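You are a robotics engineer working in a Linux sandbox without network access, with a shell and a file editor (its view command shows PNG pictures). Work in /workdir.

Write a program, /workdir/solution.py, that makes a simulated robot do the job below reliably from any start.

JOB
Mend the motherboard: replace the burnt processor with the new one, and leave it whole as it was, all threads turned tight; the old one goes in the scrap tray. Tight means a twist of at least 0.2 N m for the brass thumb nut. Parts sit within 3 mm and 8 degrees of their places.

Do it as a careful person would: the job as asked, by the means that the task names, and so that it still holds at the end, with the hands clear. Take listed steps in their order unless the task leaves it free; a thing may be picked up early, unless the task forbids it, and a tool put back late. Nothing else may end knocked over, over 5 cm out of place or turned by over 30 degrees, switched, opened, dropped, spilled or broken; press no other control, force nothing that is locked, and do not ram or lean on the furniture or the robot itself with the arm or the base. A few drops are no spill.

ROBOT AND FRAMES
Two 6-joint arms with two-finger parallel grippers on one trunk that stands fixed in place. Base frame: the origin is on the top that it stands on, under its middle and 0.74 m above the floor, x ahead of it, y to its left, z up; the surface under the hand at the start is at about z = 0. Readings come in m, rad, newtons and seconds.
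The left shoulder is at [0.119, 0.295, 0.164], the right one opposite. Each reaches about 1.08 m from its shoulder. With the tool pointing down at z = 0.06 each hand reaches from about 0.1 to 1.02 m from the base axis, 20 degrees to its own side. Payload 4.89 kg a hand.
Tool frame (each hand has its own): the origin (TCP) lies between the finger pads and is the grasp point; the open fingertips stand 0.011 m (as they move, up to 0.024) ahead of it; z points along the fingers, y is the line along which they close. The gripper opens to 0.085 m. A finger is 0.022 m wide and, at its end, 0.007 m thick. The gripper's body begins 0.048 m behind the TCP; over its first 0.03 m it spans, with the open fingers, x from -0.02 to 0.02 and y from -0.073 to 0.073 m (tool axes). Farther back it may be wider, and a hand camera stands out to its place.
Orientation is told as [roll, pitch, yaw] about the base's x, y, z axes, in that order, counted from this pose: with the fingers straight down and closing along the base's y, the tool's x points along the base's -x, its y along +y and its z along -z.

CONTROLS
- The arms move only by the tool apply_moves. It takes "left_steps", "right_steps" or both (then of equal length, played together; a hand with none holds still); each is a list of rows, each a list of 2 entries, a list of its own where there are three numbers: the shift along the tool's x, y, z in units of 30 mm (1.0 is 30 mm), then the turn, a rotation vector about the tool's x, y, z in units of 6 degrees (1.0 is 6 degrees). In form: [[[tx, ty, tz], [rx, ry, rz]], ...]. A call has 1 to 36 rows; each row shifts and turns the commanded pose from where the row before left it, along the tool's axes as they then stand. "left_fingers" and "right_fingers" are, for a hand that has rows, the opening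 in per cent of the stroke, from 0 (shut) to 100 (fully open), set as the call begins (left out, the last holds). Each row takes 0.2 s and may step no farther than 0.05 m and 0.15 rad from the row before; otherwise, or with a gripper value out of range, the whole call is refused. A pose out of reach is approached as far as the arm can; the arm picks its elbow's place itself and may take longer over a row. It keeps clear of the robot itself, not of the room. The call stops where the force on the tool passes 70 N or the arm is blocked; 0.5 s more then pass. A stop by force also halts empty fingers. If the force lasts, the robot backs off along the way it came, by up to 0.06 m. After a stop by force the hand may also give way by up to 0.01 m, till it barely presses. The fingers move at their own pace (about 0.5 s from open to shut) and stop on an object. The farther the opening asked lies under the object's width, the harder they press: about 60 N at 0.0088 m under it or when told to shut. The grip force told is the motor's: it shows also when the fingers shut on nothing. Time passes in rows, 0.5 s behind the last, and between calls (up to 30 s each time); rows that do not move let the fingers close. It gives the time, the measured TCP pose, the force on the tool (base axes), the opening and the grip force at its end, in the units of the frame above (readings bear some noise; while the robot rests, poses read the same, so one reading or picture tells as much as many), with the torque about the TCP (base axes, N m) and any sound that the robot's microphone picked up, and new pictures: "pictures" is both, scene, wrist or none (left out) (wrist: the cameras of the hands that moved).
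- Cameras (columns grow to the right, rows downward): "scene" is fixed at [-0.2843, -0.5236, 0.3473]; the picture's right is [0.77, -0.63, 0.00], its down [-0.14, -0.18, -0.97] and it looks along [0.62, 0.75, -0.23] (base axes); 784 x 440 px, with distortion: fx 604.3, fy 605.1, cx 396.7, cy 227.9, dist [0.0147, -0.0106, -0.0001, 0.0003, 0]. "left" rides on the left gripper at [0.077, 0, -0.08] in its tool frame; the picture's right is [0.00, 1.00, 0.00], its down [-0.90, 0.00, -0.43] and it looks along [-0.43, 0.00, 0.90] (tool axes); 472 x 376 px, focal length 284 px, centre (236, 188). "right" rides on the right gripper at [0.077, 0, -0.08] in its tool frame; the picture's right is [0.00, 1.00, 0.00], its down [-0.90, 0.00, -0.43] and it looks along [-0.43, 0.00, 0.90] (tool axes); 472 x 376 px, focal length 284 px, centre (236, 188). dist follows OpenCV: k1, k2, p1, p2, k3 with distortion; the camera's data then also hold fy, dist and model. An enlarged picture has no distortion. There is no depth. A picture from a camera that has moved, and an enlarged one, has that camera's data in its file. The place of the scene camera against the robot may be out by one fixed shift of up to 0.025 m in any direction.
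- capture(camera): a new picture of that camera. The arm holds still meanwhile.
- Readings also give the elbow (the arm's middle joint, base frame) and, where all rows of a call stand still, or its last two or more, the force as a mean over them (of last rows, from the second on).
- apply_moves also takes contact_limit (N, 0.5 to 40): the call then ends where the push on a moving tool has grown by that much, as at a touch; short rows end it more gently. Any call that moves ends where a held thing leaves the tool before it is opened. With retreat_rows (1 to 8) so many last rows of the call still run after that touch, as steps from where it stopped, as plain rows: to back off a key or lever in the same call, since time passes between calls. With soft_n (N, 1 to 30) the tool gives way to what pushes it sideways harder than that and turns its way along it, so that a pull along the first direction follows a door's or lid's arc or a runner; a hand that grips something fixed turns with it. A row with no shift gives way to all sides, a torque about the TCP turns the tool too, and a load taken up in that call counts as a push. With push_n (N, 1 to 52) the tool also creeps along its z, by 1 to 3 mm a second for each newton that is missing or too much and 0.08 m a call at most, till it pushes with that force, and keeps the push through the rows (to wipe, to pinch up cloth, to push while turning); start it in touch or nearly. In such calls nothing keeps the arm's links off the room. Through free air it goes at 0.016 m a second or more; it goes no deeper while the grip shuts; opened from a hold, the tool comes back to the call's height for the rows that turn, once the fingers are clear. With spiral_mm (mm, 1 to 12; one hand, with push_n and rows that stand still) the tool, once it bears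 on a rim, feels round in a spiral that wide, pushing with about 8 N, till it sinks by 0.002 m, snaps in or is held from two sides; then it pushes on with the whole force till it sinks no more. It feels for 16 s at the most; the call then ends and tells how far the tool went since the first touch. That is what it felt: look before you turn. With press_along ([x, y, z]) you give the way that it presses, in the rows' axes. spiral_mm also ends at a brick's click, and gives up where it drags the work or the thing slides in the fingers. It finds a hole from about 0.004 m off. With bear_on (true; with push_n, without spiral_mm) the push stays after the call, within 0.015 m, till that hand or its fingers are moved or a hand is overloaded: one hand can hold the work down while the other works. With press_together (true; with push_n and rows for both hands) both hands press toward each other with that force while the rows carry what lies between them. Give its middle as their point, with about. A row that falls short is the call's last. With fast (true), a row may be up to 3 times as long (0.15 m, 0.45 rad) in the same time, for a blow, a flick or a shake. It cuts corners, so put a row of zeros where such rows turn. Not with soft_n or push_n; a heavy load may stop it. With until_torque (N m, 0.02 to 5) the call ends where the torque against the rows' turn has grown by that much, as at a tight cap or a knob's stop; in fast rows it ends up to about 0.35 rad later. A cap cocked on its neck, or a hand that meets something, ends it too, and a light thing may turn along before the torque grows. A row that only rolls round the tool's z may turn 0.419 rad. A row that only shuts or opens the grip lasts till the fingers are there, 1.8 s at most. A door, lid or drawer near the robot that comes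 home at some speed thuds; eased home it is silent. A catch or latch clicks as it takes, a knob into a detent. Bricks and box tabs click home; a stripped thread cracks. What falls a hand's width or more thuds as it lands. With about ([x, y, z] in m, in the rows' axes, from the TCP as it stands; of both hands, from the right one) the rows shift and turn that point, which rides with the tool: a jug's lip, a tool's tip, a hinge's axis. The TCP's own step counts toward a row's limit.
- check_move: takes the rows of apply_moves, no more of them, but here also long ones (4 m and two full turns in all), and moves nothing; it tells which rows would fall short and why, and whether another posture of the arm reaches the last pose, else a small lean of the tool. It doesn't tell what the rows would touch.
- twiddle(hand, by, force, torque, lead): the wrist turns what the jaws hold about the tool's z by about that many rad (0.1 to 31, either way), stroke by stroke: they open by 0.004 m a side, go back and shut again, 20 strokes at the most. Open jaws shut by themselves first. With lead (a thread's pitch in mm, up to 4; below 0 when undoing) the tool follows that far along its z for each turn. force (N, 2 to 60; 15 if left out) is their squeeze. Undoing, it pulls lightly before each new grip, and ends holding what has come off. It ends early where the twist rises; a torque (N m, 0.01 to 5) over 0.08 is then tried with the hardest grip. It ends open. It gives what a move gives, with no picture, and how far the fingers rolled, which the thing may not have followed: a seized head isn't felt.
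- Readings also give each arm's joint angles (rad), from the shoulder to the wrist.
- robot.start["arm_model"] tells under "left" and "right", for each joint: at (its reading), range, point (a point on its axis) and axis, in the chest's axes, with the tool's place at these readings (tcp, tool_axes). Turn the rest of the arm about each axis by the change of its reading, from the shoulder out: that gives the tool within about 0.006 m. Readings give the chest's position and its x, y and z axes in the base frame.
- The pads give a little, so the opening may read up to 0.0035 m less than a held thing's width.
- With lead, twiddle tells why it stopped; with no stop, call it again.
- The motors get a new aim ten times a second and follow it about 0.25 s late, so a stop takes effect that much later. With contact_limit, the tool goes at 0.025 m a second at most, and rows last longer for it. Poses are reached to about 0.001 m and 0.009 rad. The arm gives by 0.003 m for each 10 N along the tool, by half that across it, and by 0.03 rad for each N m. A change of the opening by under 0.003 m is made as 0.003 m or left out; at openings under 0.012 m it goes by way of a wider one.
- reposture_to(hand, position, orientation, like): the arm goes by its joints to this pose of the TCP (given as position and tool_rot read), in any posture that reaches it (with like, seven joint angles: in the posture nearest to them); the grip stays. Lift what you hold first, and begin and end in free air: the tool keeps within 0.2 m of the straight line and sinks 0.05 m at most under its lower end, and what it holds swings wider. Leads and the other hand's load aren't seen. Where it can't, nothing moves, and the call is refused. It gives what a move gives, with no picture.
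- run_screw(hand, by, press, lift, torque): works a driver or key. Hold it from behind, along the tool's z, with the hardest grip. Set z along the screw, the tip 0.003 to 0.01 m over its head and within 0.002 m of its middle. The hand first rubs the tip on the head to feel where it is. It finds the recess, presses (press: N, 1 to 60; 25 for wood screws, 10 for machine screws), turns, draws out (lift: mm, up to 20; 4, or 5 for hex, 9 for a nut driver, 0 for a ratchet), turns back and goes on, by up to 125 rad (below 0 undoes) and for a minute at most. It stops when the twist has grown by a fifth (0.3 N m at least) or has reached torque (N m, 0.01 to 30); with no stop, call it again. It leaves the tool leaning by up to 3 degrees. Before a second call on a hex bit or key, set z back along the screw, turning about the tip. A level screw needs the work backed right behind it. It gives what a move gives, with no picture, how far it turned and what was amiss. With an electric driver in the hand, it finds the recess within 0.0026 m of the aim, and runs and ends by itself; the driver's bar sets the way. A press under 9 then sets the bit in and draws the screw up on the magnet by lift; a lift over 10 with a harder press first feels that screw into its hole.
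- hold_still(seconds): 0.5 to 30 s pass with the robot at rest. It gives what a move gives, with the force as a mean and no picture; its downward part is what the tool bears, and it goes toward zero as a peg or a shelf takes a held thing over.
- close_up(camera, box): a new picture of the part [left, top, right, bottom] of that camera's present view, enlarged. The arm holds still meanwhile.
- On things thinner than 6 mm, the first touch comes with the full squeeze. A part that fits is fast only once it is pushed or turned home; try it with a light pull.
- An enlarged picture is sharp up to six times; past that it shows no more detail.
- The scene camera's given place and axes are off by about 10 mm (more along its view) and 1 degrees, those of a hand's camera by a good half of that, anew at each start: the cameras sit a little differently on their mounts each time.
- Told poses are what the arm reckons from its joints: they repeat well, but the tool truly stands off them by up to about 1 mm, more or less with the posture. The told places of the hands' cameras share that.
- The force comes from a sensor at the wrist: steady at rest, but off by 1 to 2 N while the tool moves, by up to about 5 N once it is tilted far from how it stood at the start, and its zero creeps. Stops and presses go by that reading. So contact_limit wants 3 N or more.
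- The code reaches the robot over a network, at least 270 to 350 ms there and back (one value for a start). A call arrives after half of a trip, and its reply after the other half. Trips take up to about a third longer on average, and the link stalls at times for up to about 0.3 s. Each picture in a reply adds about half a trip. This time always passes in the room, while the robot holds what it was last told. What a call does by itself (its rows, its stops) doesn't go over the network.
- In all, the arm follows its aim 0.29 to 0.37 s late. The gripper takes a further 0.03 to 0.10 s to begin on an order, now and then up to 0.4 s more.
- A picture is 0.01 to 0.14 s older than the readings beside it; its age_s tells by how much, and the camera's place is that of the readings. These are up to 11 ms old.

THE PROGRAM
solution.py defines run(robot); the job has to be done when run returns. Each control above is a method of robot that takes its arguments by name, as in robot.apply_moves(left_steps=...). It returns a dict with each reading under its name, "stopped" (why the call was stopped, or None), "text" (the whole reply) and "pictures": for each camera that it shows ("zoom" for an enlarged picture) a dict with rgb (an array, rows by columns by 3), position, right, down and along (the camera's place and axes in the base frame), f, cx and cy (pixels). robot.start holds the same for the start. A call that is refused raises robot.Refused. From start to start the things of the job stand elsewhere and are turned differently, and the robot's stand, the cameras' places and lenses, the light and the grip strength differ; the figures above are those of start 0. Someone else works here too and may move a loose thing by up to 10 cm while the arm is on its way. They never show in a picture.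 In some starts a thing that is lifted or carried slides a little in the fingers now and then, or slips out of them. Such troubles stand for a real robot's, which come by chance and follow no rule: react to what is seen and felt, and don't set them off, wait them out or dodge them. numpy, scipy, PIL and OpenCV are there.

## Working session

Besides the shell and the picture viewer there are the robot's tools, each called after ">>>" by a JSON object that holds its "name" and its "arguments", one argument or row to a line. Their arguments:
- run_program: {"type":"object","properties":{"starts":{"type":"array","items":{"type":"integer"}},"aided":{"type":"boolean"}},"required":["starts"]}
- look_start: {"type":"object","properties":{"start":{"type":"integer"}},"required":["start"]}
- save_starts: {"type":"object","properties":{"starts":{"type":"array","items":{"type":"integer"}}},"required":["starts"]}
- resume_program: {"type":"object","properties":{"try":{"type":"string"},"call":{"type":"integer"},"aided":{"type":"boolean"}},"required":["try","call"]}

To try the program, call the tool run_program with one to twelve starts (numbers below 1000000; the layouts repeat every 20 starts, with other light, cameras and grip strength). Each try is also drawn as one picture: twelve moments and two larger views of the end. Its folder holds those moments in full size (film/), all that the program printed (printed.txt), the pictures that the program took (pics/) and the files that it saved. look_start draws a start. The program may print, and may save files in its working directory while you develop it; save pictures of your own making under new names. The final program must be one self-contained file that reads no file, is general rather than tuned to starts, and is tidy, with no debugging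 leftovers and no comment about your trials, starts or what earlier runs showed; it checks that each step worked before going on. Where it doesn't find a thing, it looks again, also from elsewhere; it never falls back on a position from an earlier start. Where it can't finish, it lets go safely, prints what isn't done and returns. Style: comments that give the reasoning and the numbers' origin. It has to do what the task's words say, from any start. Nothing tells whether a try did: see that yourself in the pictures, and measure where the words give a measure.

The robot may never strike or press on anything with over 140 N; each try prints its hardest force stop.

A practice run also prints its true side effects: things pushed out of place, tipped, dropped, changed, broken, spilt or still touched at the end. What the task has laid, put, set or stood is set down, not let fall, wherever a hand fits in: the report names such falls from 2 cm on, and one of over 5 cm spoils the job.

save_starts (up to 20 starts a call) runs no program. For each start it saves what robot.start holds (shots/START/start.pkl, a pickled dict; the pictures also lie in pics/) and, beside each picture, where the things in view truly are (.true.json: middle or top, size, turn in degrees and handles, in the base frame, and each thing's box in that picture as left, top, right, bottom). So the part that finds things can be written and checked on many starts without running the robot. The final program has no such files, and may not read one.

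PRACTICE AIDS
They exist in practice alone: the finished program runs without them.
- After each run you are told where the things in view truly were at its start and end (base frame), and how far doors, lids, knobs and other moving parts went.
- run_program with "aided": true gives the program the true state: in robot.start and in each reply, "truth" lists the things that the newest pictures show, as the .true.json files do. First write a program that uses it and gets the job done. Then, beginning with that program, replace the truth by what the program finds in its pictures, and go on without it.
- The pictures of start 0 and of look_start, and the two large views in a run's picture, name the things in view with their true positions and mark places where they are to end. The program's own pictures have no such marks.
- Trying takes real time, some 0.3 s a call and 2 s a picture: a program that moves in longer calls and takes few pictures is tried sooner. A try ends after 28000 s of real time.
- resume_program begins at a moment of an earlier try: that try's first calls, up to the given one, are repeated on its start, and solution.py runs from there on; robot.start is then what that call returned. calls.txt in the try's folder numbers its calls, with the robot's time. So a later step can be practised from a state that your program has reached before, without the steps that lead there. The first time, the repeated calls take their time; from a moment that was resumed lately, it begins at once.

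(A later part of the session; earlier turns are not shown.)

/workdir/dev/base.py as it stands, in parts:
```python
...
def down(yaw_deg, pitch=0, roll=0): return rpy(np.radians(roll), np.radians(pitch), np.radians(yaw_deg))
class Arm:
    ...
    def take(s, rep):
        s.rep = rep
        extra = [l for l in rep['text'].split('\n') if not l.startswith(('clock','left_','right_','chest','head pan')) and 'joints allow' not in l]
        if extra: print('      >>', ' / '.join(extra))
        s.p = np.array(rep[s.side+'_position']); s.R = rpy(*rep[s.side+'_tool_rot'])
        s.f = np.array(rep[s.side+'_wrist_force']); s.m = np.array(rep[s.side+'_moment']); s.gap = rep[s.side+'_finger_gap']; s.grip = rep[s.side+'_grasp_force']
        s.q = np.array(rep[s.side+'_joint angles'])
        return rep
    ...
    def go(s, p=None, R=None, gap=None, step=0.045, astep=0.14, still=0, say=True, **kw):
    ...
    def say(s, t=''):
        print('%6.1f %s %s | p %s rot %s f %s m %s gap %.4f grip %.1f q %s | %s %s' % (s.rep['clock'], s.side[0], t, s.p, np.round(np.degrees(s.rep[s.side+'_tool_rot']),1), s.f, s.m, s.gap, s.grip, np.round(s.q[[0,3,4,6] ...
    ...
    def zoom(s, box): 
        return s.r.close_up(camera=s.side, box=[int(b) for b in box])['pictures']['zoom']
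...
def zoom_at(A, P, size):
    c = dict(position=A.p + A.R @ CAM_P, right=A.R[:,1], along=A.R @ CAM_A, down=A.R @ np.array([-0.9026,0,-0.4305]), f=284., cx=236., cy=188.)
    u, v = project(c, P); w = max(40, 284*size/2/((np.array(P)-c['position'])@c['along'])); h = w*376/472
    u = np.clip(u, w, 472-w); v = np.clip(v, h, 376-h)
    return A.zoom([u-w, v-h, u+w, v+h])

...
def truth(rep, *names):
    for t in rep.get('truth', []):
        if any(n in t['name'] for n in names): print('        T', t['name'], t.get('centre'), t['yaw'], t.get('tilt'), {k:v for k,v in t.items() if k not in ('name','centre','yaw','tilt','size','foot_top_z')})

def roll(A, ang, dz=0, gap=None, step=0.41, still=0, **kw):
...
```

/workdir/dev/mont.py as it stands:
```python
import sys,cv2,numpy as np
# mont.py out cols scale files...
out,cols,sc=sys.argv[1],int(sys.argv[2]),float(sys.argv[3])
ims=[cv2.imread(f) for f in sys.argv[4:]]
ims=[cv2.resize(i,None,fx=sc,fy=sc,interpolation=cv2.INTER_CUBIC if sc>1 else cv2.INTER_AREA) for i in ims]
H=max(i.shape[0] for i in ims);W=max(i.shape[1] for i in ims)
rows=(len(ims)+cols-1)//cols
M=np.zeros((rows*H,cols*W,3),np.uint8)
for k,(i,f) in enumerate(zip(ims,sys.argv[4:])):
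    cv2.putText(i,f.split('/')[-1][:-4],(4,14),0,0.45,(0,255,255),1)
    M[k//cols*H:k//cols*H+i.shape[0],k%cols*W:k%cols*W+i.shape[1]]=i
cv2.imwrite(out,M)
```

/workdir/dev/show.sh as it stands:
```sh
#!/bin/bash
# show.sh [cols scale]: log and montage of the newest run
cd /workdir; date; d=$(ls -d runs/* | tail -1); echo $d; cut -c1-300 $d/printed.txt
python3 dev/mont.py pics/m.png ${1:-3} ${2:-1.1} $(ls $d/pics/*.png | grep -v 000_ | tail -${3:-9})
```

```bash
cd /workdir && tail -3 runs/006_start4/calls.txt; cat >> dev/base.py <<'E'
def put(R, xy, z0, gap):
    R.go([xy[0],xy[1],0.15],say=False); R.go([xy[0],xy[1],z0+0.008],say=False); R.go([xy[0],xy[1],z0-0.006],step=0.004,contact_limit=4)
    R.go(gap=gap,still=2,say=False); R.go([xy[0],xy[1],0.11],say=False)
E
cat > dev/e5.py <<'E'
def run(robot):
    R = Arm(robot,'right')
    x,y=0.165,0.05
    R.go([x,y-0.05,0.135],step=0.01); roll(R,-0.56-R.q[6]); R.go([x,y-0.05,0.135],down(90)); R.zoom([156,170,316,300])
    R.go([0.3,-0.3,0.2],say=False); put(R,(0.42,-0.47),0.026,0.045); zoom_at(R,[0.42,-0.47,0.01],0.06)
    R.go([0.3,-0.3,0.2],say=False); R.go([x,y+0.05,0.16]); R.go([x,y+0.05,0.093],step=0.01,contact_limit=8)
    roll(R, 2.9-R.q[6])
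    for k in range(8):
        R.go(gap=0.022 if k==0 else 0.024,still=1,say=False)
        roll(R,-5.8,dz=0.00092)
        if k>=5:
            R.go(R.cp+[0,0,0.003],still=2)
            if R.f[2]>-3: break
            R.go(R.cp-[0,0,0.003],say=False)
        roll(R,5.8,gap=0.036) if False else (R.go(gap=0.036,say=False), roll(R,5.8))
    R.go([x,y+0.05,0.135],step=0.01); roll(R,-0.56-R.q[6]); R.go([x,y+0.05,0.135],down(90)); truth(robot.capture(camera='right'),'nut','bar')
    R.go([0.3,-0.3,0.2],say=False); put(R,(0.36,-0.47),0.026,0.03+0.015)
    R.go([0.3,-0.3,0.2],say=False); R.go([x,y-0.0,0.15],gap=0.03); zoom_at(R,[x,y,0.07],0.16); zoom_at(R,[x,y-0.05,0.075],0.05)
    R.go([x,y,0.082],step=0.01,contact_limit=5); R.go(gap=0.008,still=2)
    R.go([x,y,0.135],step=0.005,contact_limit=10); R.zoom([86,60,386,376]); truth(robot.capture(camera='right'),'nut','bar')
E
cat dev/base.py dev/e5.py > solution.py
```

```text
58 203.0 s capture
59 211.8 s twiddle
60 212.2 s capture
```

>>> {"name": "resume_program", "arguments": {
  "try": "runs/006_start4",
  "call": 60,
  "aided": true
}}

```text
start 4: the program ran to its end; ended at 348 s after 63 calls; force stops 0; side effects: pc bar is still touched; picture: runs/007_start4/film.png
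truly, at the start (base frame, m): new processor middle [0.063, -0.121, 0.019], turned -81.0 degrees; heat sink middle [0.165, 0.05, 0.044], turned -90.0 degrees; clamp bar middle [0.165, 0.05, 0.06], turned -90.0 degrees; brass thumb nut middle [0.165, 0.1, 0.073], turned -90.0 degrees; brass thumb nut middle [0.165, 0.0, 0.073], turned -90.0 degrees; cooling fan middle [0.165, 0.05, 0.083], turned -90.0 degrees; scrap tray inside top [0.25, -0.22, 0.004], turned -90.0 degrees; cooler leaflet middle [0.454, 0.13, 0.133], turned -86.0 degrees
truly, at the end (base frame, m): new processor middle [0.063, -0.121, 0.019], turned -81.0 degrees; heat sink middle [0.165, 0.05, 0.045], turned -90.0 degrees; clamp bar middle [0.167, 0.05, 0.113], turned -90.0 degrees; brass thumb nut middle [0.36, -0.469, 0.008], turned -105.0 degrees; scrap tray inside top [0.25, -0.22, 0.004], turned -90.0 degrees; pink pad middle [0.063, -0.121, 0.008], turned -81.0 degrees; cooler leaflet middle [0.454, 0.13, 0.133], turned -86.0 degrees; scrap tray middle [0.25, -0.22, 0.013], turned -90.0 degrees
 p [0.1653 0.1004 0.1026] rot [   0.1   -0.2 -130.1] f [-2.6 -1.5 -7. ] m [ 0.01  0.08 -0.04] gap 0.0253 grip 15.6 q [ 1.12  1.97  2.2  -2.9 ] |  
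 308.7 r roll 5.80 | p [0.1666 0.1009 0.1024] rot [  -0.1   -0.3 -102.4] f [ 0.2 -0.2 -0.3] m [ 0.03  0.03 -0.01] gap 0.0365 grip 0.0 q [1.11 1.97 2.2  2.9 ] |  
 314.2 r roll -5.80 | p [0.1654 0.1003 0.1039] rot [   0.1   -0.2 -130. ] f [-2.5 -3.1  0.7] m [-0.08  0.16 -0.02] gap 0.0253 grip 16.2 q [ 1.12  1.97  2.2  -2.9 ] |  
 315.7 r go [0.165  0.1    0.1024] | p [0.1658 0.1001 0.1067] rot [   0.    -0.1 -130. ] f [-3.   0.4 -1. ] m [-0.05  0.01 -0.02] gap 0.0253 grip 15.7 q [ 1.12  1.97  2.19 -2.9 ] |  
 317.4 r go [0.165 0.1   0.135] | p [0.1668 0.1009 0.1394] rot [  -0.1    0.  -130. ] f [ 0.5  0.4 -0.9] m [-0.05  0.07 -0.02] gap 0.0253 grip 16.3 q [ 1.11  1.92  2.11 -2.9 ] |  
 319.6 r roll 2.34 | p [0.1669 0.1009 0.1395] rot [ 0.1  0.1 95.8] f [ 0.   0.2 -0.8] m [-0.03  0.   -0.02] gap 0.0253 grip 15.8 q [ 1.11  1.92  2.1  -0.56] |  
 320.7 r go [0.165 0.1   0.135] | p [0.1668 0.1008 0.1393] rot [ 0.1  0.1 89.9] f [-0.2  0.  -0.4] m [-0.01 -0.03 -0.01] gap 0.0253 grip 16.1 q [ 1.11  1.92  2.1  -0.46] |  
        T clamp bar [0.165, 0.05, 0.06] -90.0 0 {}
        T brass thumb nut [0.167, 0.101, 0.115] -106.0 1 {}
        T brass thumb nut [0.421, -0.47, 0.008] -177.0 0 {}
      >> stopped in row 4 (right hand): the force on the tool changed by as much as was asked; the commanded pose now lies on the row's line, as far along as the tool got
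 329.0 r go [ 0.36 -0.47  0.02] | p [ 0.3593 -0.4696  0.0314] rot [ 0.1  0.1 90. ] f [ 0.2  0.4 -0.1] m [-0.06  0.04 -0.01] gap 0.0253 grip 16.1 q [-0.62  2.64  2.48 -2.19] |  
 336.9 r go [0.165 0.05  0.15 ] | p [0.1663 0.0509 0.1512] rot [ 0.1  0.2 90. ] f [-0.2 -0.3  0.2] m [ 0.03 -0.04  0.  ] gap 0.0296 grip 0.0 q [ 1.07  2.03  2.09 -0.5 ] |  
 341.5 r go [0.165 0.05  0.082] | p [0.1667 0.0505 0.0831] rot [ 0.1  0.1 89.9] f [-0.2  0.3  0.5] m [-0.03 -0.03  0.  ] gap 0.0296 grip 0.0 q [ 1.07  2.13  2.29 -0.5 ] |  
 343.4 r go [0.165 0.05  0.082] | p [0.1662 0.0503 0.0837] rot [ 0.4  0.1 90. ] f [-3.6  0.4  0.6] m [-0.07  0.05  0.01] gap 0.0141 grip 46.5 q [ 1.06  2.13  2.28 -0.51] |  
 346.5 r go [0.165 0.05  0.135] | p [0.1672 0.0507 0.1361] rot [ 0.2  0.1 90. ] f [ 0.1  0.1 -0.6] m [-0.01  0.02 -0.02] gap 0.0141 grip 47.1 q [ 1.06  2.06  2.13 -0.51] |  
        T clamp bar [0.167, 0.05, 0.113] -90.0 0 {}
        T brass thumb nut [0.36, -0.469, 0.008] -105.0 0 {}
```

```bash
/workdir/dev/show.sh 3 1.1 | cut -c1-190; tail -1 $(ls -d /workdir/runs/* | tail -1)/calls.txt
```

```text
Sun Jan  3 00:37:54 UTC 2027
runs/007_start4
      >> taken
 213.8 r go [0.165 0.    0.135] | p [ 0.1653 -0.0003  0.1349] rot [  -0.3    0.  -151.9] f [ 0.2  0.3 -0.7] m [-0.04  0.02 -0.02] gap 0.0259 grip 54.2 q [ 1.01  2.19  2.14 -2.62] |  
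 215.9 r roll 2.06 | p [0.1652 0.0006 0.1346] rot [ 0.2 -0.1 90.2] f [ 0.1  0.4 -0.8] m [-0.04  0.01 -0.01] gap 0.0259 grip 53.6 q [ 1.01  2.18  2.14 -0.56] |  
 217.1 r go [0.165 0.    0.135] | p [0.1651 0.0007 0.1347] rot [ 0.2 -0.1 90.3] f [ 0.2  0.3 -0.7] m [-0.04  0.01 -0.01] gap 0.0259 grip 53.5 q [ 1.01  2.18  2.14 -0.57] |  
      >> stopped in row 3 (right hand): the force on the tool changed by as much as was asked; the commanded pose now lies on the row's line, as far along as the tool got
 225.0 r go [ 0.42 -0.47  0.02] | p [ 0.4213 -0.4695  0.0305] rot [ 0.   0.1 90.3] f [0.3 0.3 0.4] m [-0.02  0.02  0.01] gap 0.0259 grip 53.7 q [-0.51  2.49  2.51 -2.09] |  
 233.5 r go [0.165 0.1   0.16 ] | p [0.1658 0.1009 0.1605] rot [-0.1  0.3 90.3] f [ 0.3  0.1 -0.2] m [-0.01  0.03  0.  ] gap 0.0456 grip 0.1 q [ 1.12  1.89  2.04 -0.46] |  
 237.1 r go [0.165 0.1   0.093] | p [0.1662 0.1007 0.0939] rot [-0.1  0.1 90.2] f [0.4 0.1 0.1] m [-0.01  0.05  0.01] gap 0.0456 grip 0.0 q [ 1.12  1.98  2.23 -0.46] |  
 239.7 r roll 3.36 | p [0.1662 0.1008 0.0934] rot [  -0.3   -0.1 -102.5] f [ 0.3 -0.3  0.2] m [0.05 0.03 0.01] gap 0.0456 grip 0.0 q [1.11 1.98 2.23 2.9 ] |  
 245.1 r roll -5.80 | p [0.1654 0.1006 0.0943] rot [   0.1   -0.4 -130.3] f [-3.8 -2.  -0.4] m [-0.05  0.02 -0.03] gap 0.0253 grip 25.4 q [ 1.12  1.98  2.22 -2.89] |  
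 250.7 r roll 5.80 | p [0.1666 0.1009 0.0951] rot [  -0.1   -0.1 -102.6] f [ 0.3 -0.3  0. ] m [0.05 0.06 0.  ] gap 0.0365 grip 0.1 q [1.11 1.98 2.22 2.9 ] |  
 256.1 r roll -5.80 | p [0.1659 0.1009 0.0961] rot [   0.2    0.  -129.8] f [-0.7  0.8 -2.5] m [ 0.04  0.   -0.02] gap 0.0253 grip 15.6 q [ 1.12  1.98  2.22 -2.9 ] |  
 261.4 r roll 5.80 | p [0.1667 0.101  0.0968] rot [   0.    -0.1 -102.5] f [ 0.2 -0.1 -0.1] m [ 0.01  0.02 -0.01] gap 0.0368 grip 0.0 q [1.11 1.98 2.22 2.9 ] |  
 266.8 r roll -5.80 | p [0.1653 0.1003 0.0975] rot [  -0.1   -0.3 -130. ] f [-2.3 -2.4 -0.5] m [-0.14  0.05 -0.02] gap 0.0253 grip 16.0 q [ 1.12  1.98  2.21 -2.9 ] |  
 272.4 r roll 5.80 | p [0.1663 0.1012 0.0983] rot [   0.    -0.1 -102.6] f [ 0.1  0.1 -0.3] m [-0.02  0.02  0.01] gap 0.0368 grip 0.1 q [1.12 1.97 2.22 2.91] |  
 278.1 r roll -5.80 | p [0.1651 0.1001 0.0993] rot [   0.    -0.5 -129.9] f [-2.3 -1.8  0. ] m [-0.06  0.09 -0.02] gap 0.0253 grip 15.7 q [ 1.12  1.97  2.2  -2.9 ] |  
 283.4 r roll 5.80 | p [0.1666 0.1011 0.0996] rot [  -0.1   -0.1 -102.6] f [0.4 0.2 0.4] m [-0.03  0.04 -0.01] gap 0.0368 grip 0.0 q [1.11 1.97 2.21 2.9 ] |  
 289.0 r roll -5.80 | p [0.1654 0.1003 0.1007] rot [   0.1   -0.3 -130. ] f [-2.6  1.  -2.7] m [-0.03  0.07 -0.03] gap 0.0253 grip 6.5 q [ 1.12  1.97  2.21 -2.9 ] |  
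 294.2 r roll 5.80 | p [0.1667 0.101  0.1014] rot [  -0.1   -0.2 -102.3] f [0.5 0.  0.3] m [ 0.    0.07 -0.01] gap 0.0360 grip 0.1 q [1.11 1.97 2.2  2.9 ] |  
 299.8 r roll -5.80 | p [0.1653 0.1004 0.1022] rot [   0.1   -0.4 -130.1] f [-2.8 -1.8  0.2] m [-0.13  0.   -0.03] gap 0.0253 grip 16.0 q [ 1.12  1.97  2.2  -2.9 ] |  
 301.3 r go [0.165  0.1    0.1015] | p [0.1653 0.1004 0.1026] rot [   0.1   -0.2 -130.1] f [-2.6 -1.5 -7. ] m [ 0.01  0.08 -0.04] gap 0.0253 grip 15.6 q [ 1.12  1.97  2.2  -2.9 ] |  
 308.7 r roll 5.80 | p [0.1666 0.1009 0.1024] rot [  -0.1   -0.3 -102.4] f [ 0.2 -0.2 -0.3] m [ 0.03  0.03 -0.01] gap 0.0365 grip 0.0 q [1.11 1.97 2.2  2.9 ] |  
 314.2 r roll -5.80 | p [0.1654 0.1003 0.1039] rot [   0.1   -0.2 -130. ] f [-2.5 -3.1  0.7] m [-0.08  0.16 -0.02] gap 0.0253 grip 16.2 q [ 1.12  1.97  2.2  -2.9 ] |  
 315.7 r go [0.165  0.1    0.1024] | p [0.1658 0.1001 0.1067] rot [   0.    -0.1 -130. ] f [-3.   0.4 -1. ] m [-0.05  0.01 -0.02] gap 0.0253 grip 15.7 q [ 1.12  1.97  2.19 -2.9 ] |  
 317.4 r go [0.165 0.1   0.135] | p [0.1668 0.1009 0.1394] rot [  -0.1    0.  -130. ] f [ 0.5  0.4 -0.9] m [-0.05  0.07 -0.02] gap 0.0253 grip 16.3 q [ 1.11  1.92  2.11 -2.9 ] |  
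 319.6 r roll 2.34 | p [0.1669 0.1009 0.1395] rot [ 0.1  0.1 95.8] f [ 0.   0.2 -0.8] m [-0.03  0.   -0.02] gap 0.0253 grip 15.8 q [ 1.11  1.92  2.1  -0.56] |  
 320.7 r go [0.165 0.1   0.135] | p [0.1668 0.1008 0.1393] rot [ 0.1  0.1 89.9] f [-0.2  0.  -0.4] m [-0.01 -0.03 -0.01] gap 0.0253 grip 16.1 q [ 1.11  1.92  2.1  -0.46] |  
        T clamp bar [0.165, 0.05, 0.06] -90.0 0 {}
        T brass thumb nut [0.167, 0.101, 0.115] -106.0 1 {}
        T brass thumb nut [0.421, -0.47, 0.008] -177.0 0 {}
      >> stopped in row 4 (right hand): the force on the tool changed by as much as was asked; the commanded pose now lies on the row's line, as far along as the tool got
 329.0 r go [ 0.36 -0.47  0.02] | p [ 0.3593 -0.4696  0.0314] rot [ 0.1  0.1 90. ] f [ 0.2  0.4 -0.1] m [-0.06  0.04 -0.01] gap 0.0253 grip 16.1 q [-0.62  2.64  2.48 -2.19] |  
 336.9 r go [0.165 0.05  0.15 ] | p [0.1663 0.0509 0.1512] rot [ 0.1  0.2 90. ] f [-0.2 -0.3  0.2] m [ 0.03 -0.04  0.  ] gap 0.0296 grip 0.0 q [ 1.07  2.03  2.09 -0.5 ] |  
 341.5 r go [0.165 0.05  0.082] | p [0.1667 0.0505 0.0831] rot [ 0.1  0.1 89.9] f [-0.2  0.3  0.5] m [-0.03 -0.03  0.  ] gap 0.0296 grip 0.0 q [ 1.07  2.13  2.29 -0.5 ] |  
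 343.4 r go [0.165 0.05  0.082] | p [0.1662 0.0503 0.0837] rot [ 0.4  0.1 90. ] f [-3.6  0.4  0.6] m [-0.07  0.05  0.01] gap 0.0141 grip 46.5 q [ 1.06  2.13  2.28 -0.51] |  
 346.5 r go [0.165 0.05  0.135] | p [0.1672 0.0507 0.1361] rot [ 0.2  0.1 90. ] f [ 0.1  0.1 -0.6] m [-0.01  0.02 -0.02] gap 0.0141 grip 47.1 q [ 1.06  2.06  2.13 -0.51] |  
        T clamp bar [0.167, 0.05, 0.113] -90.0 0 {}
        T brass thumb nut [0.36, -0.469, 0.008] -105.0 0 {}
123 347.4 s capture
```

View /workdir/pics/m.png

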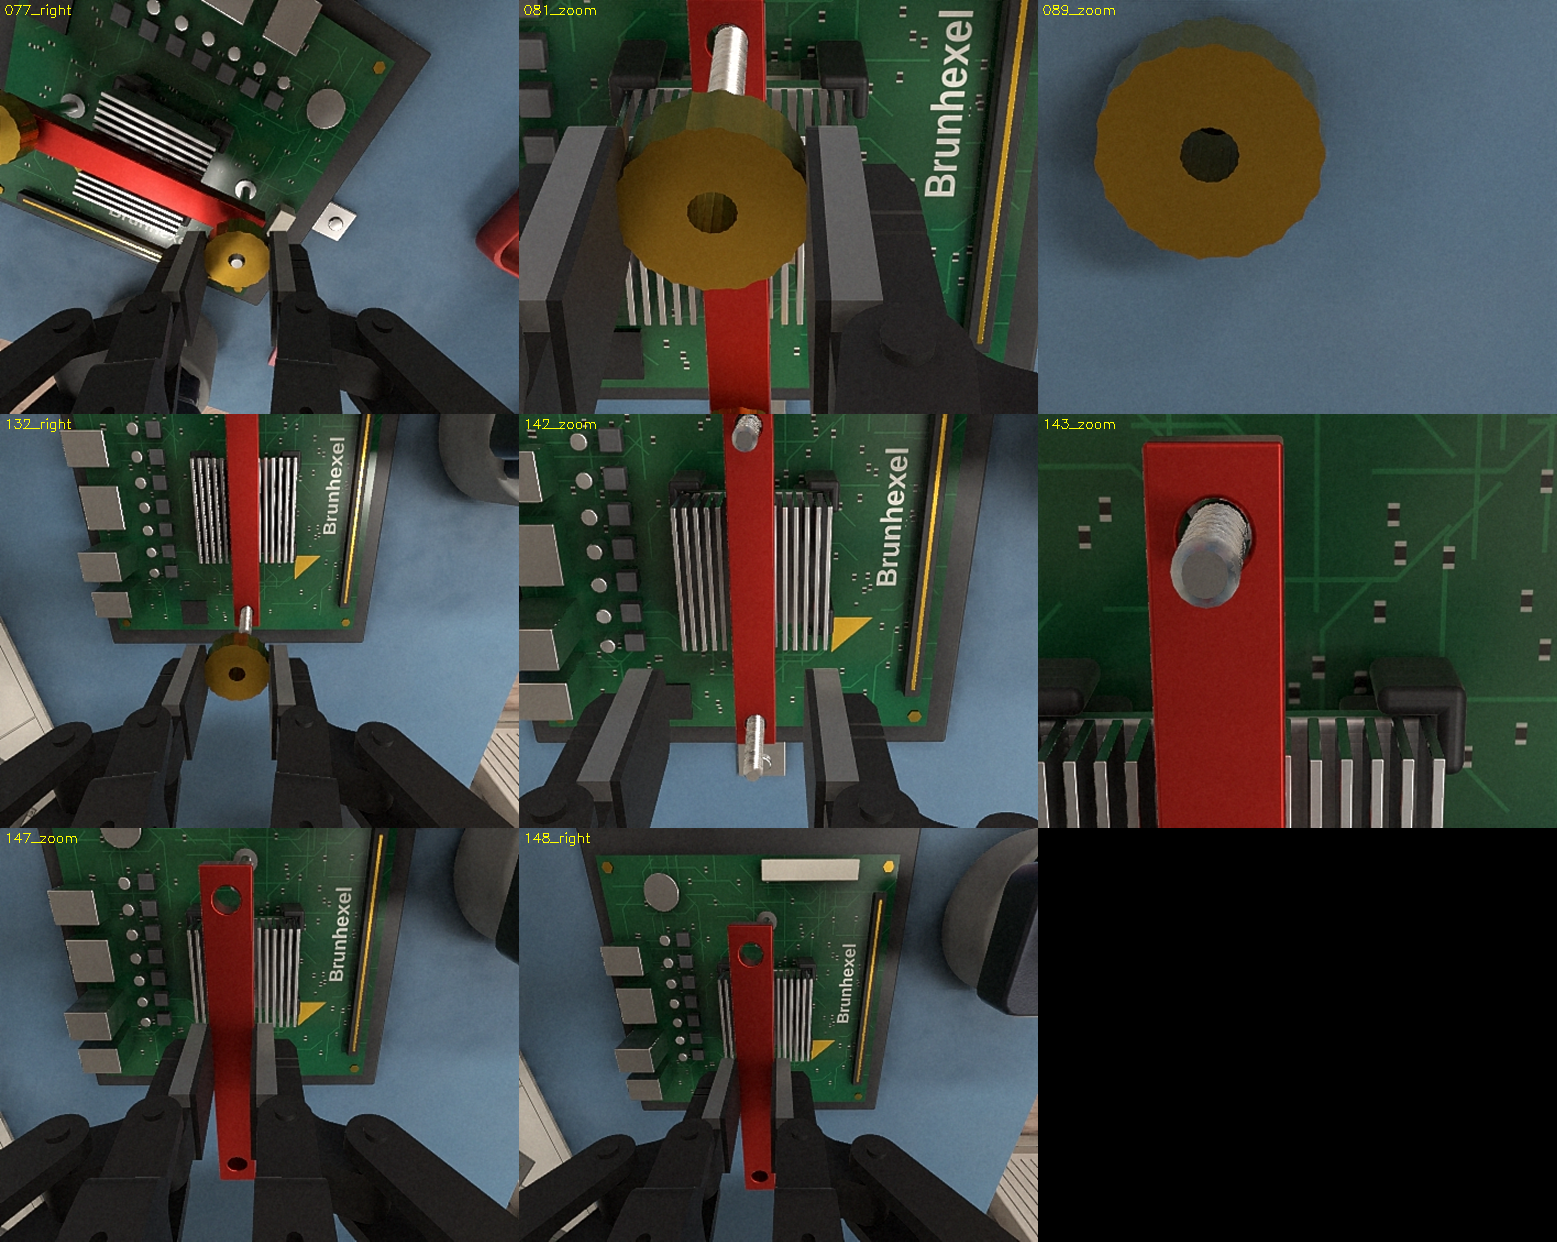

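```bash
cd /workdir && cat > dev/e6.py <<'E'
def run(robot):
    R = Arm(robot,'right')
    x,y=0.165,0.05
    R.go([0.3,-0.3,0.2],say=False); put(R,(0.39,-0.34),0.028,0.035); zoom_at(R,[0.39,-0.34,0.01],0.16)
    R.go([0.3,-0.3,0.2],say=False); R.go([x,y,0.15],gap=0.066); zoom_at(R,[x,y,0.05],0.09)
    R.go([x,y,0.066],step=0.01,contact_limit=5); R.go(gap=0.046,still=2)
    R.go([x,y,0.10],step=0.005,contact_limit=10); R.go([x,y,0.15]); R.zoom([126,150,346,330]); truth(robot.capture(camera='right'),'sink','proc')
    R.go([0.3,-0.3,0.2],say=False); put(R,(0.52,-0.47),0.032,0.066); zoom_at(R,[0.52,-0.47,0.02],0.09)
    R.go([0.3,-0.3,0.2],say=False); R.go([x,y+0.04,0.15],gap=0.052); zoom_at(R,[x,y,0.03],0.09)
    R.go([x,y,0.14]); R.go([x,y,0.049],step=0.01,contact_limit=5); R.go(gap=0.037,still=2); R.zoom([146,170,326,320])
    R.go([x,y,0.07],step=0.003,contact_limit=10); R.go([x,y,0.15]); R.zoom([146,170,326,320]); truth(robot.capture(camera='right'),'sink','proc')
    put(R,(0.25,-0.22),0.03,0.052)
    R.go([0.25,-0.22,0.2]);  R.go([x,y+0.04,0.15]); zoom_at(R,[x,y,0.03],0.09)
    R.go([x,y,0.14]); R.go([x,y,0.07]); zoom_at(R,[x,y,0.03],0.09)
    R.go([x,y,0.14])
    for d in (0.00004,0.00006,0.00014):
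        R.take(robot.apply_moves(right_steps=[[[d/0.03,0,-d/0.03],[0,0,0]]]*30)); R.say('30 x %g'%d)
    R.take(robot.apply_moves(right_steps=[[[0,0,0],[0,0,0.0004/np.radians(6)]]]*30)); R.say('30 x 0.0004 rad')
    R.take(robot.apply_moves(right_steps=[[[0,0,0],[0,0,0.0006/np.radians(6)]]]*30)); R.say('30 x 0.0006 rad')
E
cat dev/base.py dev/e6.py > solution.py
```

```text
(no output)
```

>>> {"name": "resume_program", "arguments": {
  "try": "runs/007_start4",
  "call": 123,
  "aided": true
}}

```text
start 4: the program ran to its end; ended at 457 s after 51 calls; force stops 0; side effects: none; picture: runs/008_start4/film.png
truly, at the start (base frame, m): new processor middle [0.063, -0.121, 0.019], turned -81.0 degrees; heat sink middle [0.165, 0.05, 0.044], turned -90.0 degrees; clamp bar middle [0.165, 0.05, 0.06], turned -90.0 degrees; brass thumb nut middle [0.165, 0.1, 0.073], turned -90.0 degrees; brass thumb nut middle [0.165, 0.0, 0.073], turned -90.0 degrees; cooling fan middle [0.165, 0.05, 0.083], turned -90.0 degrees; scrap tray inside top [0.25, -0.22, 0.004], turned -90.0 degrees; cooler leaflet middle [0.454, 0.13, 0.133], turned -86.0 degrees
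truly, at the end (base frame, m): new processor middle [0.063, -0.121, 0.019], turned -81.0 degrees; clamp bar middle [0.388, -0.342, 0.005], turned -90.0 degrees; brass thumb nut middle [0.36, -0.469, 0.008], turned -105.0 degrees; cooling fan middle [0.449, -0.351, 0.015], turned -90.0 degrees; burnt processor middle [0.249, -0.22, 0.007], turned -90.0 degrees; scrap tray inside top [0.25, -0.22, 0.004], turned -90.0 degrees; pink pad middle [0.063, -0.121, 0.008], turned -81.0 degrees; cooler leaflet middle [0.454, 0.13, 0.133], turned -86.0 degrees; scrap tray middle [0.25, -0.22, 0.013], turned -90.0 degrees
.0508 0.0699] rot [ 0.2  0.1 90. ] f [ 0.   0.5 -1. ] m [-0.08  0.   -0.01] gap 0.0400 grip 19.8 q [ 1.07  2.14  2.33 -0.5 ] |  
 403.2 r go [0.165 0.05  0.15 ] | p [0.1652 0.0509 0.1501] rot [ 0.2  0.1 89.9] f [ 0.3  0.3 -1.2] m [-0.06  0.05 -0.01] gap 0.0400 grip 20.1 q [ 1.07  2.04  2.09 -0.5 ] |  
        T new processor [0.063, -0.121, 0.019] -81.0 0 {}
        T heat sink [0.519, -0.471, 0.013] -90.0 0 {}
        T burnt processor [0.165, 0.05, 0.129] -90.0 0 {}
      >> stopped in row 4 (right hand): the force on the tool changed by as much as was asked; the commanded pose now lies on the row's line, as far along as the tool got
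 409.8 r go [ 0.25  -0.22   0.024] | p [ 0.249  -0.2194  0.0275] rot [ 0.2  0.1 89.9] f [-0.1  0.5  0.6] m [-0.06 -0.02  0.01] gap 0.0400 grip 19.9 q [ 0.31  2.71  2.47 -1.26] |  
 414.3 r go [ 0.25 -0.22  0.2 ] | p [ 0.249  -0.22    0.2004] rot [ 0.1  0.  89.9] f [ 0.2  0.5 -0.6] m [-0.07  0.04 -0.01] gap 0.0520 grip 0.0 q [ 0.3   2.36  1.74 -1.26] |  
 417.0 r go [0.165 0.09  0.15 ] | p [0.1644 0.0897 0.1505] rot [ 0.2  0.2 90. ] f [ 0.8  0.2 -0.1] m [-0.04  0.1   0.  ] gap 0.0520 grip 0.0 q [ 1.11  1.94  2.08 -0.46] |  
 418.6 r go [0.165 0.05  0.14 ] | p [0.165  0.0491 0.1401] rot [ 0.2 -0.1 90. ] f [ 0.4  0.8 -0.1] m [-0.14  0.07  0.  ] gap 0.0520 grip 0.2 q [ 1.07  2.06  2.12 -0.5 ] |  
 419.9 r go [0.165 0.05  0.07 ] | p [0.1652 0.0497 0.0703] rot [ 0.2  0.2 90. ] f [0.4 0.8 0. ] m [-0.12  0.06  0.  ] gap 0.0520 grip 0.2 q [ 1.07  2.14  2.32 -0.5 ] |  
 421.8 r go [0.165 0.05  0.14 ] | p [0.1647 0.0492 0.1407] rot [ 0.2  0.  90. ] f [ 0.   0.8 -0.1] m [-0.13  0.01 -0.02] gap 0.0520 grip 0.1 q [ 1.07  2.06  2.12 -0.5 ] |  
 428.7 r 30 x 4e-05 | p [0.1647 0.0492 0.1403] rot [ 0.2  0.1 90. ] f [ 0.1  0.7 -0.1] m [-0.11  0.03 -0.03] gap 0.0520 grip 0.0 q [ 1.07  2.05  2.12 -0.5 ] |  
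 435.6 r 30 x 6e-05 | p [0.1645 0.0472 0.1432] rot [ 0.2  0.1 90. ] f [ 0.2  0.8 -0.3] m [-0.12  0.04  0.  ] gap 0.0520 grip 0.0 q [ 1.06  2.06  2.11 -0.5 ] |  
 442.6 r 30 x 0.00014 | p [0.1645 0.0442 0.1461] rot [ 0.2  0.1 90. ] f [-0.3  1.  -0.2] m [-0.16 -0.03 -0.01] gap 0.0520 grip 0.1 q [ 1.06  2.06  2.1  -0.51] |  
 449.5 r 30 x 0.0004 rad | p [0.1645 0.0442 0.1461] rot [ 0.2  0.1 89.5] f [0.1 1.1 0. ] m [-0.17  0.03 -0.01] gap 0.0520 grip 0.0 q [ 1.06  2.06  2.1  -0.5 ] |  
 456.4 r 30 x 0.0006 rad | p [0.1645 0.0441 0.146 ] rot [ 0.2  0.1 88.5] f [0.3 1.3 0. ] m [-0.21  0.05 -0.01] gap 0.0520 grip 0.0 q [ 1.06  2.06  2.1  -0.48] |
```

```bash
/workdir/dev/show.sh 3 1.1 12 | cut -c1-170; tail -1 $(ls -d /workdir/runs/* | tail -1)/calls.txt
```

```text
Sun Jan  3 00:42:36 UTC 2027
runs/008_start4
      >> taken
      >> stopped in row 4 (right hand): the force on the tool changed by as much as was asked; the commanded pose now lies on the row's line, as far along as the tool got
 355.1 r go [ 0.39  -0.34   0.022] | p [ 0.3881 -0.3414  0.0281] rot [ 0.2  0.1 90. ] f [-1.6 -0.5  3.7] m [ 0.24 -0.02  0.07] gap 0.0141 grip 47.0 q [-0.17  2.56  2.52 -
 363.0 r go [0.165 0.05  0.15 ] | p [0.1651 0.0506 0.1502] rot [ 0.2  0.2 90. ] f [-0.3 -0.1 -0.2] m [ 0.   -0.03 -0.01] gap 0.0656 grip 0.1 q [ 1.07  2.04  2.09 -0.5 ] |
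 367.7 r go [0.165 0.05  0.066] | p [0.1655 0.0513 0.0671] rot [ 0.2  0.1 90. ] f [-0.2  0.3 -0.1] m [-0.04 -0.04  0.01] gap 0.0656 grip 0.0 q [ 1.07  2.14  2.33 -0.5 ] |
 369.4 r go [0.165 0.05  0.066] | p [0.1655 0.0513 0.0674] rot [ 0.2  0.1 90. ] f [-0.1  0.1 -0.1] m [-0.02 -0.03  0.01] gap 0.0499 grip 31.5 q [ 1.07  2.14  2.33 -0.5 ] 
 371.7 r go [0.165 0.05  0.1  ] | p [0.1652 0.051  0.101 ] rot [ 0.2  0.1 90. ] f [ 0.   0.2 -1.3] m [-0.03  0.02 -0.02] gap 0.0499 grip 31.7 q [ 1.07  2.1   2.23 -0.5 ] 
 373.0 r go [0.165 0.05  0.15 ] | p [0.1652 0.0506 0.1516] rot [ 0.2  0.1 90. ] f [-0.1  0.3 -1.3] m [-0.05  0.   -0.02] gap 0.0499 grip 31.1 q [ 1.07  2.04  2.09 -0.5 ] 
        T new processor [0.063, -0.121, 0.019] -81.0 0 {}
        T heat sink [0.165, 0.05, 0.129] -90.0 0 {}
        T burnt processor [0.165, 0.05, 0.029] -90.0 0 {}
      >> stopped in row 3 (right hand): the force on the tool changed by as much as was asked; the commanded pose now lies on the row's line, as far along as the tool got
 382.0 r go [ 0.52  -0.47   0.026] | p [ 0.5195 -0.4697  0.0361] rot [ 0.2  0.1 90. ] f [0.3 0.1 0.7] m [-0.02  0.03 -0.01] gap 0.0499 grip 31.3 q [-0.4   2.23  2.44 -1.9
 391.1 r go [0.165 0.09  0.15 ] | p [0.165  0.0905 0.1497] rot [ 0.2  0.2 90. ] f [0.  0.2 0.5] m [-0.04 -0.01  0.  ] gap 0.0525 grip 0.1 q [ 1.11  1.93  2.08 -0.46] |  
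 392.6 r go [0.165 0.05  0.14 ] | p [0.1653 0.0506 0.1401] rot [ 0.2 -0.1 89.9] f [-0.2  0.6 -0.1] m [-0.09 -0.01 -0.01] gap 0.0525 grip 0.0 q [ 1.07  2.05  2.12 -0.5 ] |
 397.1 r go [0.165 0.05  0.049] | p [0.1653 0.0507 0.0492] rot [ 0.2  0.1 90. ] f [-0.3  0.5  0.2] m [-0.08 -0.04  0.  ] gap 0.0525 grip 0.0 q [ 1.07  2.16  2.39 -0.5 ] |
 399.0 r go [0.165 0.05  0.049] | p [0.1652 0.0507 0.0494] rot [ 0.2  0.1 90. ] f [0.1 0.4 0.2] m [-0.05 -0.01 -0.01] gap 0.0400 grip 20.1 q [ 1.07  2.16  2.39 -0.5 ] |  
 401.9 r go [0.165 0.05  0.07 ] | p [0.1651 0.0508 0.0699] rot [ 0.2  0.1 90. ] f [ 0.   0.5 -1. ] m [-0.08  0.   -0.01] gap 0.0400 grip 19.8 q [ 1.07  2.14  2.33 -0.5 ] 
 403.2 r go [0.165 0.05  0.15 ] | p [0.1652 0.0509 0.1501] rot [ 0.2  0.1 89.9] f [ 0.3  0.3 -1.2] m [-0.06  0.05 -0.01] gap 0.0400 grip 20.1 q [ 1.07  2.04  2.09 -0.5 ] 
        T new processor [0.063, -0.121, 0.019] -81.0 0 {}
        T heat sink [0.519, -0.471, 0.013] -90.0 0 {}
        T burnt processor [0.165, 0.05, 0.129] -90.0 0 {}
      >> stopped in row 4 (right hand): the force on the tool changed by as much as was asked; the commanded pose now lies on the row's line, as far along as the tool got
 409.8 r go [ 0.25  -0.22   0.024] | p [ 0.249  -0.2194  0.0275] rot [ 0.2  0.1 89.9] f [-0.1  0.5  0.6] m [-0.06 -0.02  0.01] gap 0.0400 grip 19.9 q [ 0.31  2.71  2.47 -
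 414.3 r go [ 0.25 -0.22  0.2 ] | p [ 0.249  -0.22    0.2004] rot [ 0.1  0.  89.9] f [ 0.2  0.5 -0.6] m [-0.07  0.04 -0.01] gap 0.0520 grip 0.0 q [ 0.3   2.36  1.74 -1.26
 417.0 r go [0.165 0.09  0.15 ] | p [0.1644 0.0897 0.1505] rot [ 0.2  0.2 90. ] f [ 0.8  0.2 -0.1] m [-0.04  0.1   0.  ] gap 0.0520 grip 0.0 q [ 1.11  1.94  2.08 -0.46] |
 418.6 r go [0.165 0.05  0.14 ] | p [0.165  0.0491 0.1401] rot [ 0.2 -0.1 90. ] f [ 0.4  0.8 -0.1] m [-0.14  0.07  0.  ] gap 0.0520 grip 0.2 q [ 1.07  2.06  2.12 -0.5 ] |
 419.9 r go [0.165 0.05  0.07 ] | p [0.1652 0.0497 0.0703] rot [ 0.2  0.2 90. ] f [0.4 0.8 0. ] m [-0.12  0.06  0.  ] gap 0.0520 grip 0.2 q [ 1.07  2.14  2.32 -0.5 ] |  
 421.8 r go [0.165 0.05  0.14 ] | p [0.1647 0.0492 0.1407] rot [ 0.2  0.  90. ] f [ 0.   0.8 -0.1] m [-0.13  0.01 -0.02] gap 0.0520 grip 0.1 q [ 1.07  2.06  2.12 -0.5 ] |
 428.7 r 30 x 4e-05 | p [0.1647 0.0492 0.1403] rot [ 0.2  0.1 90. ] f [ 0.1  0.7 -0.1] m [-0.11  0.03 -0.03] gap 0.0520 grip 0.0 q [ 1.07  2.05  2.12 -0.5 ] |  
 435.6 r 30 x 6e-05 | p [0.1645 0.0472 0.1432] rot [ 0.2  0.1 90. ] f [ 0.2  0.8 -0.3] m [-0.12  0.04  0.  ] gap 0.0520 grip 0.0 q [ 1.06  2.06  2.11 -0.5 ] |  
 442.6 r 30 x 0.00014 | p [0.1645 0.0442 0.1461] rot [ 0.2  0.1 90. ] f [-0.3  1.  -0.2] m [-0.16 -0.03 -0.01] gap 0.0520 grip 0.1 q [ 1.06  2.06  2.1  -0.51] |  
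 449.5 r 30 x 0.0004 rad | p [0.1645 0.0442 0.1461] rot [ 0.2  0.1 89.5] f [0.1 1.1 0. ] m [-0.17  0.03 -0.01] gap 0.0520 grip 0.0 q [ 1.06  2.06  2.1  -0.5 ] |  
 456.4 r 30 x 0.0006 rad | p [0.1645 0.0441 0.146 ] rot [ 0.2  0.1 88.5] f [0.3 1.3 0. ] m [-0.21  0.05 -0.01] gap 0.0520 grip 0.0 q [ 1.06  2.06  2.1  -0.48] |  
174 456.4 s apply_moves
```

View /workdir/pics/m.png

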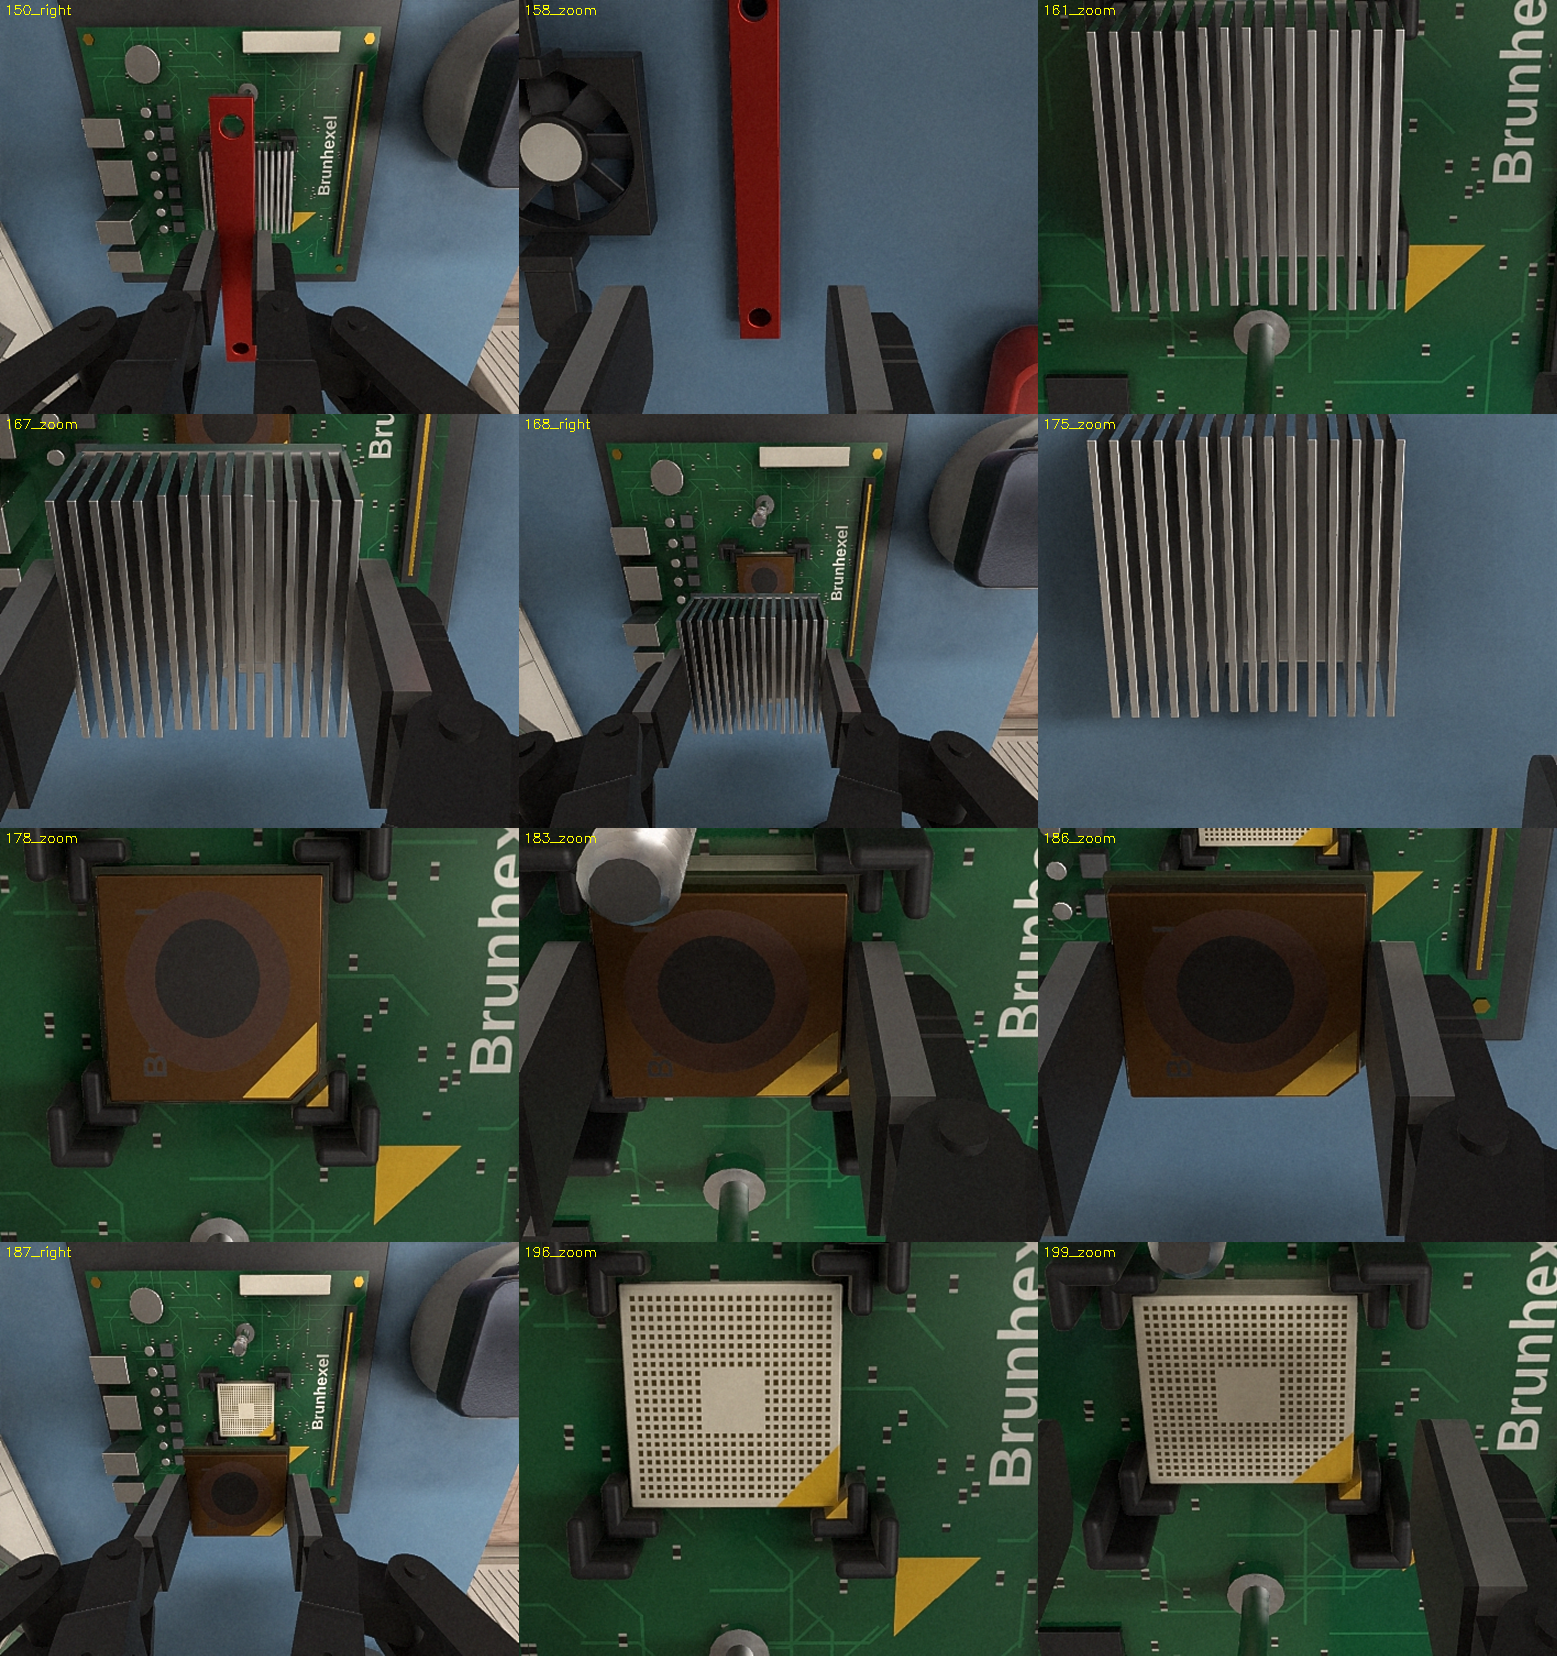

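```bash
cd /workdir && ls runs dev && cat dev/base.py | sed -n 1,60p
```

```text
dev:
base.py
e1.py
e2.py
e3.py
e4.py
e5.py
e6.py
mont.py
show.sh

runs:
002_start1
003_start2
004_start4
005_start4
006_start4
007_start4
008_start4
import numpy as np, cv2, pickle
from scipy.spatial.transform import Rotation as Rot
np.set_printoptions(precision=4, suppress=True, linewidth=160)
R0 = np.diag([-1., 1., -1.])
def rpy(r, p, y): return Rot.from_euler('xyz', [r, p, y]).as_matrix() @ R0
def down(yaw_deg, pitch=0, roll=0): return rpy(np.radians(roll), np.radians(pitch), np.radians(yaw_deg))
class Arm:
    def __init__(s, robot, side):
        s.r, s.side = robot, side
        s.take(robot.start); s.sync()
    def take(s, rep):
        s.rep = rep
        extra = [l for l in rep['text'].split('\n') if not l.startswith(('clock','left_','right_','chest','head pan')) and 'joints allow' not in l]
        if extra: print('      >>', ' / '.join(extra))
        s.p = np.array(rep[s.side+'_position']); s.R = rpy(*rep[s.side+'_tool_rot'])
        s.f = np.array(rep[s.side+'_wrist_force']); s.m = np.array(rep[s.side+'_moment']); s.gap = rep[s.side+'_finger_gap']; s.grip = rep[s.side+'_grasp_force']
        s.q = np.array(rep[s.side+'_joint angles'])
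        return rep
    def sync(s): s.cp, s.cR = s.p.copy(), s.R.copy()
    def rows(s, p0, R0_, p, R, step=0.045, astep=0.14):
        rv = Rot.from_matrix(R0_.T @ R).as_rotvec()
        n = int(max(1, np.ceil(np.linalg.norm(p-p0)/step), np.ceil(np.linalg.norm(rv)/astep)))
        out = []; Rc = R0_
        for i in range(n):
            out.append([list(map(float, Rc.T @ (p-p0)/n/0.03)), list(map(float, rv/n/np.radians(6)))])
            Rc = Rc @ Rot.from_rotvec(rv/n).as_matrix()
        return out
    def go(s, p=None, R=None, gap=None, step=0.045, astep=0.14, still=0, say=True, **kw):
        p = s.cp.copy() if p is None else np.array(p, float); R = s.cR if R is None else R
        rows = s.rows(s.cp, s.cR, p, R, step, astep) + [[[0,0,0],[0,0,0]]]*still
        if gap is not None: kw[s.side+'_fingers'] = float(np.clip(gap/0.085*100, 0, 100))
        while rows:
            rep = s.take(s.r.apply_moves(**{s.side+'_steps': rows[:36]}, **kw)); rows = rows[36:]
            if rep['stopped']: break
        if rep['stopped'] or np.linalg.norm(s.p-p) > 0.008: s.sync()
        else: s.cp, s.cR = p, R
        if say: s.say('go %s' % p)
        return rep
    def say(s, t=''):
        print('%6.1f %s %s | p %s rot %s f %s m %s gap %.4f grip %.1f q %s | %s %s' % (s.rep['clock'], s.side[0], t, s.p, np.round(np.degrees(s.rep[s.side+'_tool_rot']),1), s.f, s.m, s.gap, s.grip, np.round(s.q[[0,3,4,6]],2), '', ''))
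    def check(s, p, R, p0=None, R0_=None):
        rows = s.rows(s.cp, s.cR, np.array(p,float), R, 0.2, 0.5)
        return s.r.check_move(**{s.side+'_steps': rows})
    def cap(s): 
        rep = s.r.capture(camera=s.side); return rep['pictures'][s.side]
    def zoom(s, box): 
        return s.r.close_up(camera=s.side, box=[int(b) for b in box])['pictures']['zoom']
def project(c, P):
    d = np.asarray(P, float) - c['position']
    z = d @ c['along']
    return np.stack([c['cx'] + c['f']*(d @ c['right'])/z, c['cy'] + c.get('fy', c['f'])*(d @ c['down'])/z], -1)
def keep(name, pic):
    pickle.dump(pic, open(name+'.pkl', 'wb'))
CAM_P = np.array([0.077, 0, -0.08]); CAM_A = np.array([-0.4305, 0, 0.9026])
def view_pose(target, dist, yaw, tilt):
    "tool pose with the camera axis on target; tilt = extra lean in degrees"
    R = Rot.from_euler('z', yaw, degrees=True).as_matrix() @ Rot.from_euler('y', -tilt, degrees=True).as_matrix() @ R0
    c = np.array(target) - dist * (R @ CAM_A)
    return c - R @ CAM_P, R
def zoom_at(A, P, size):
```

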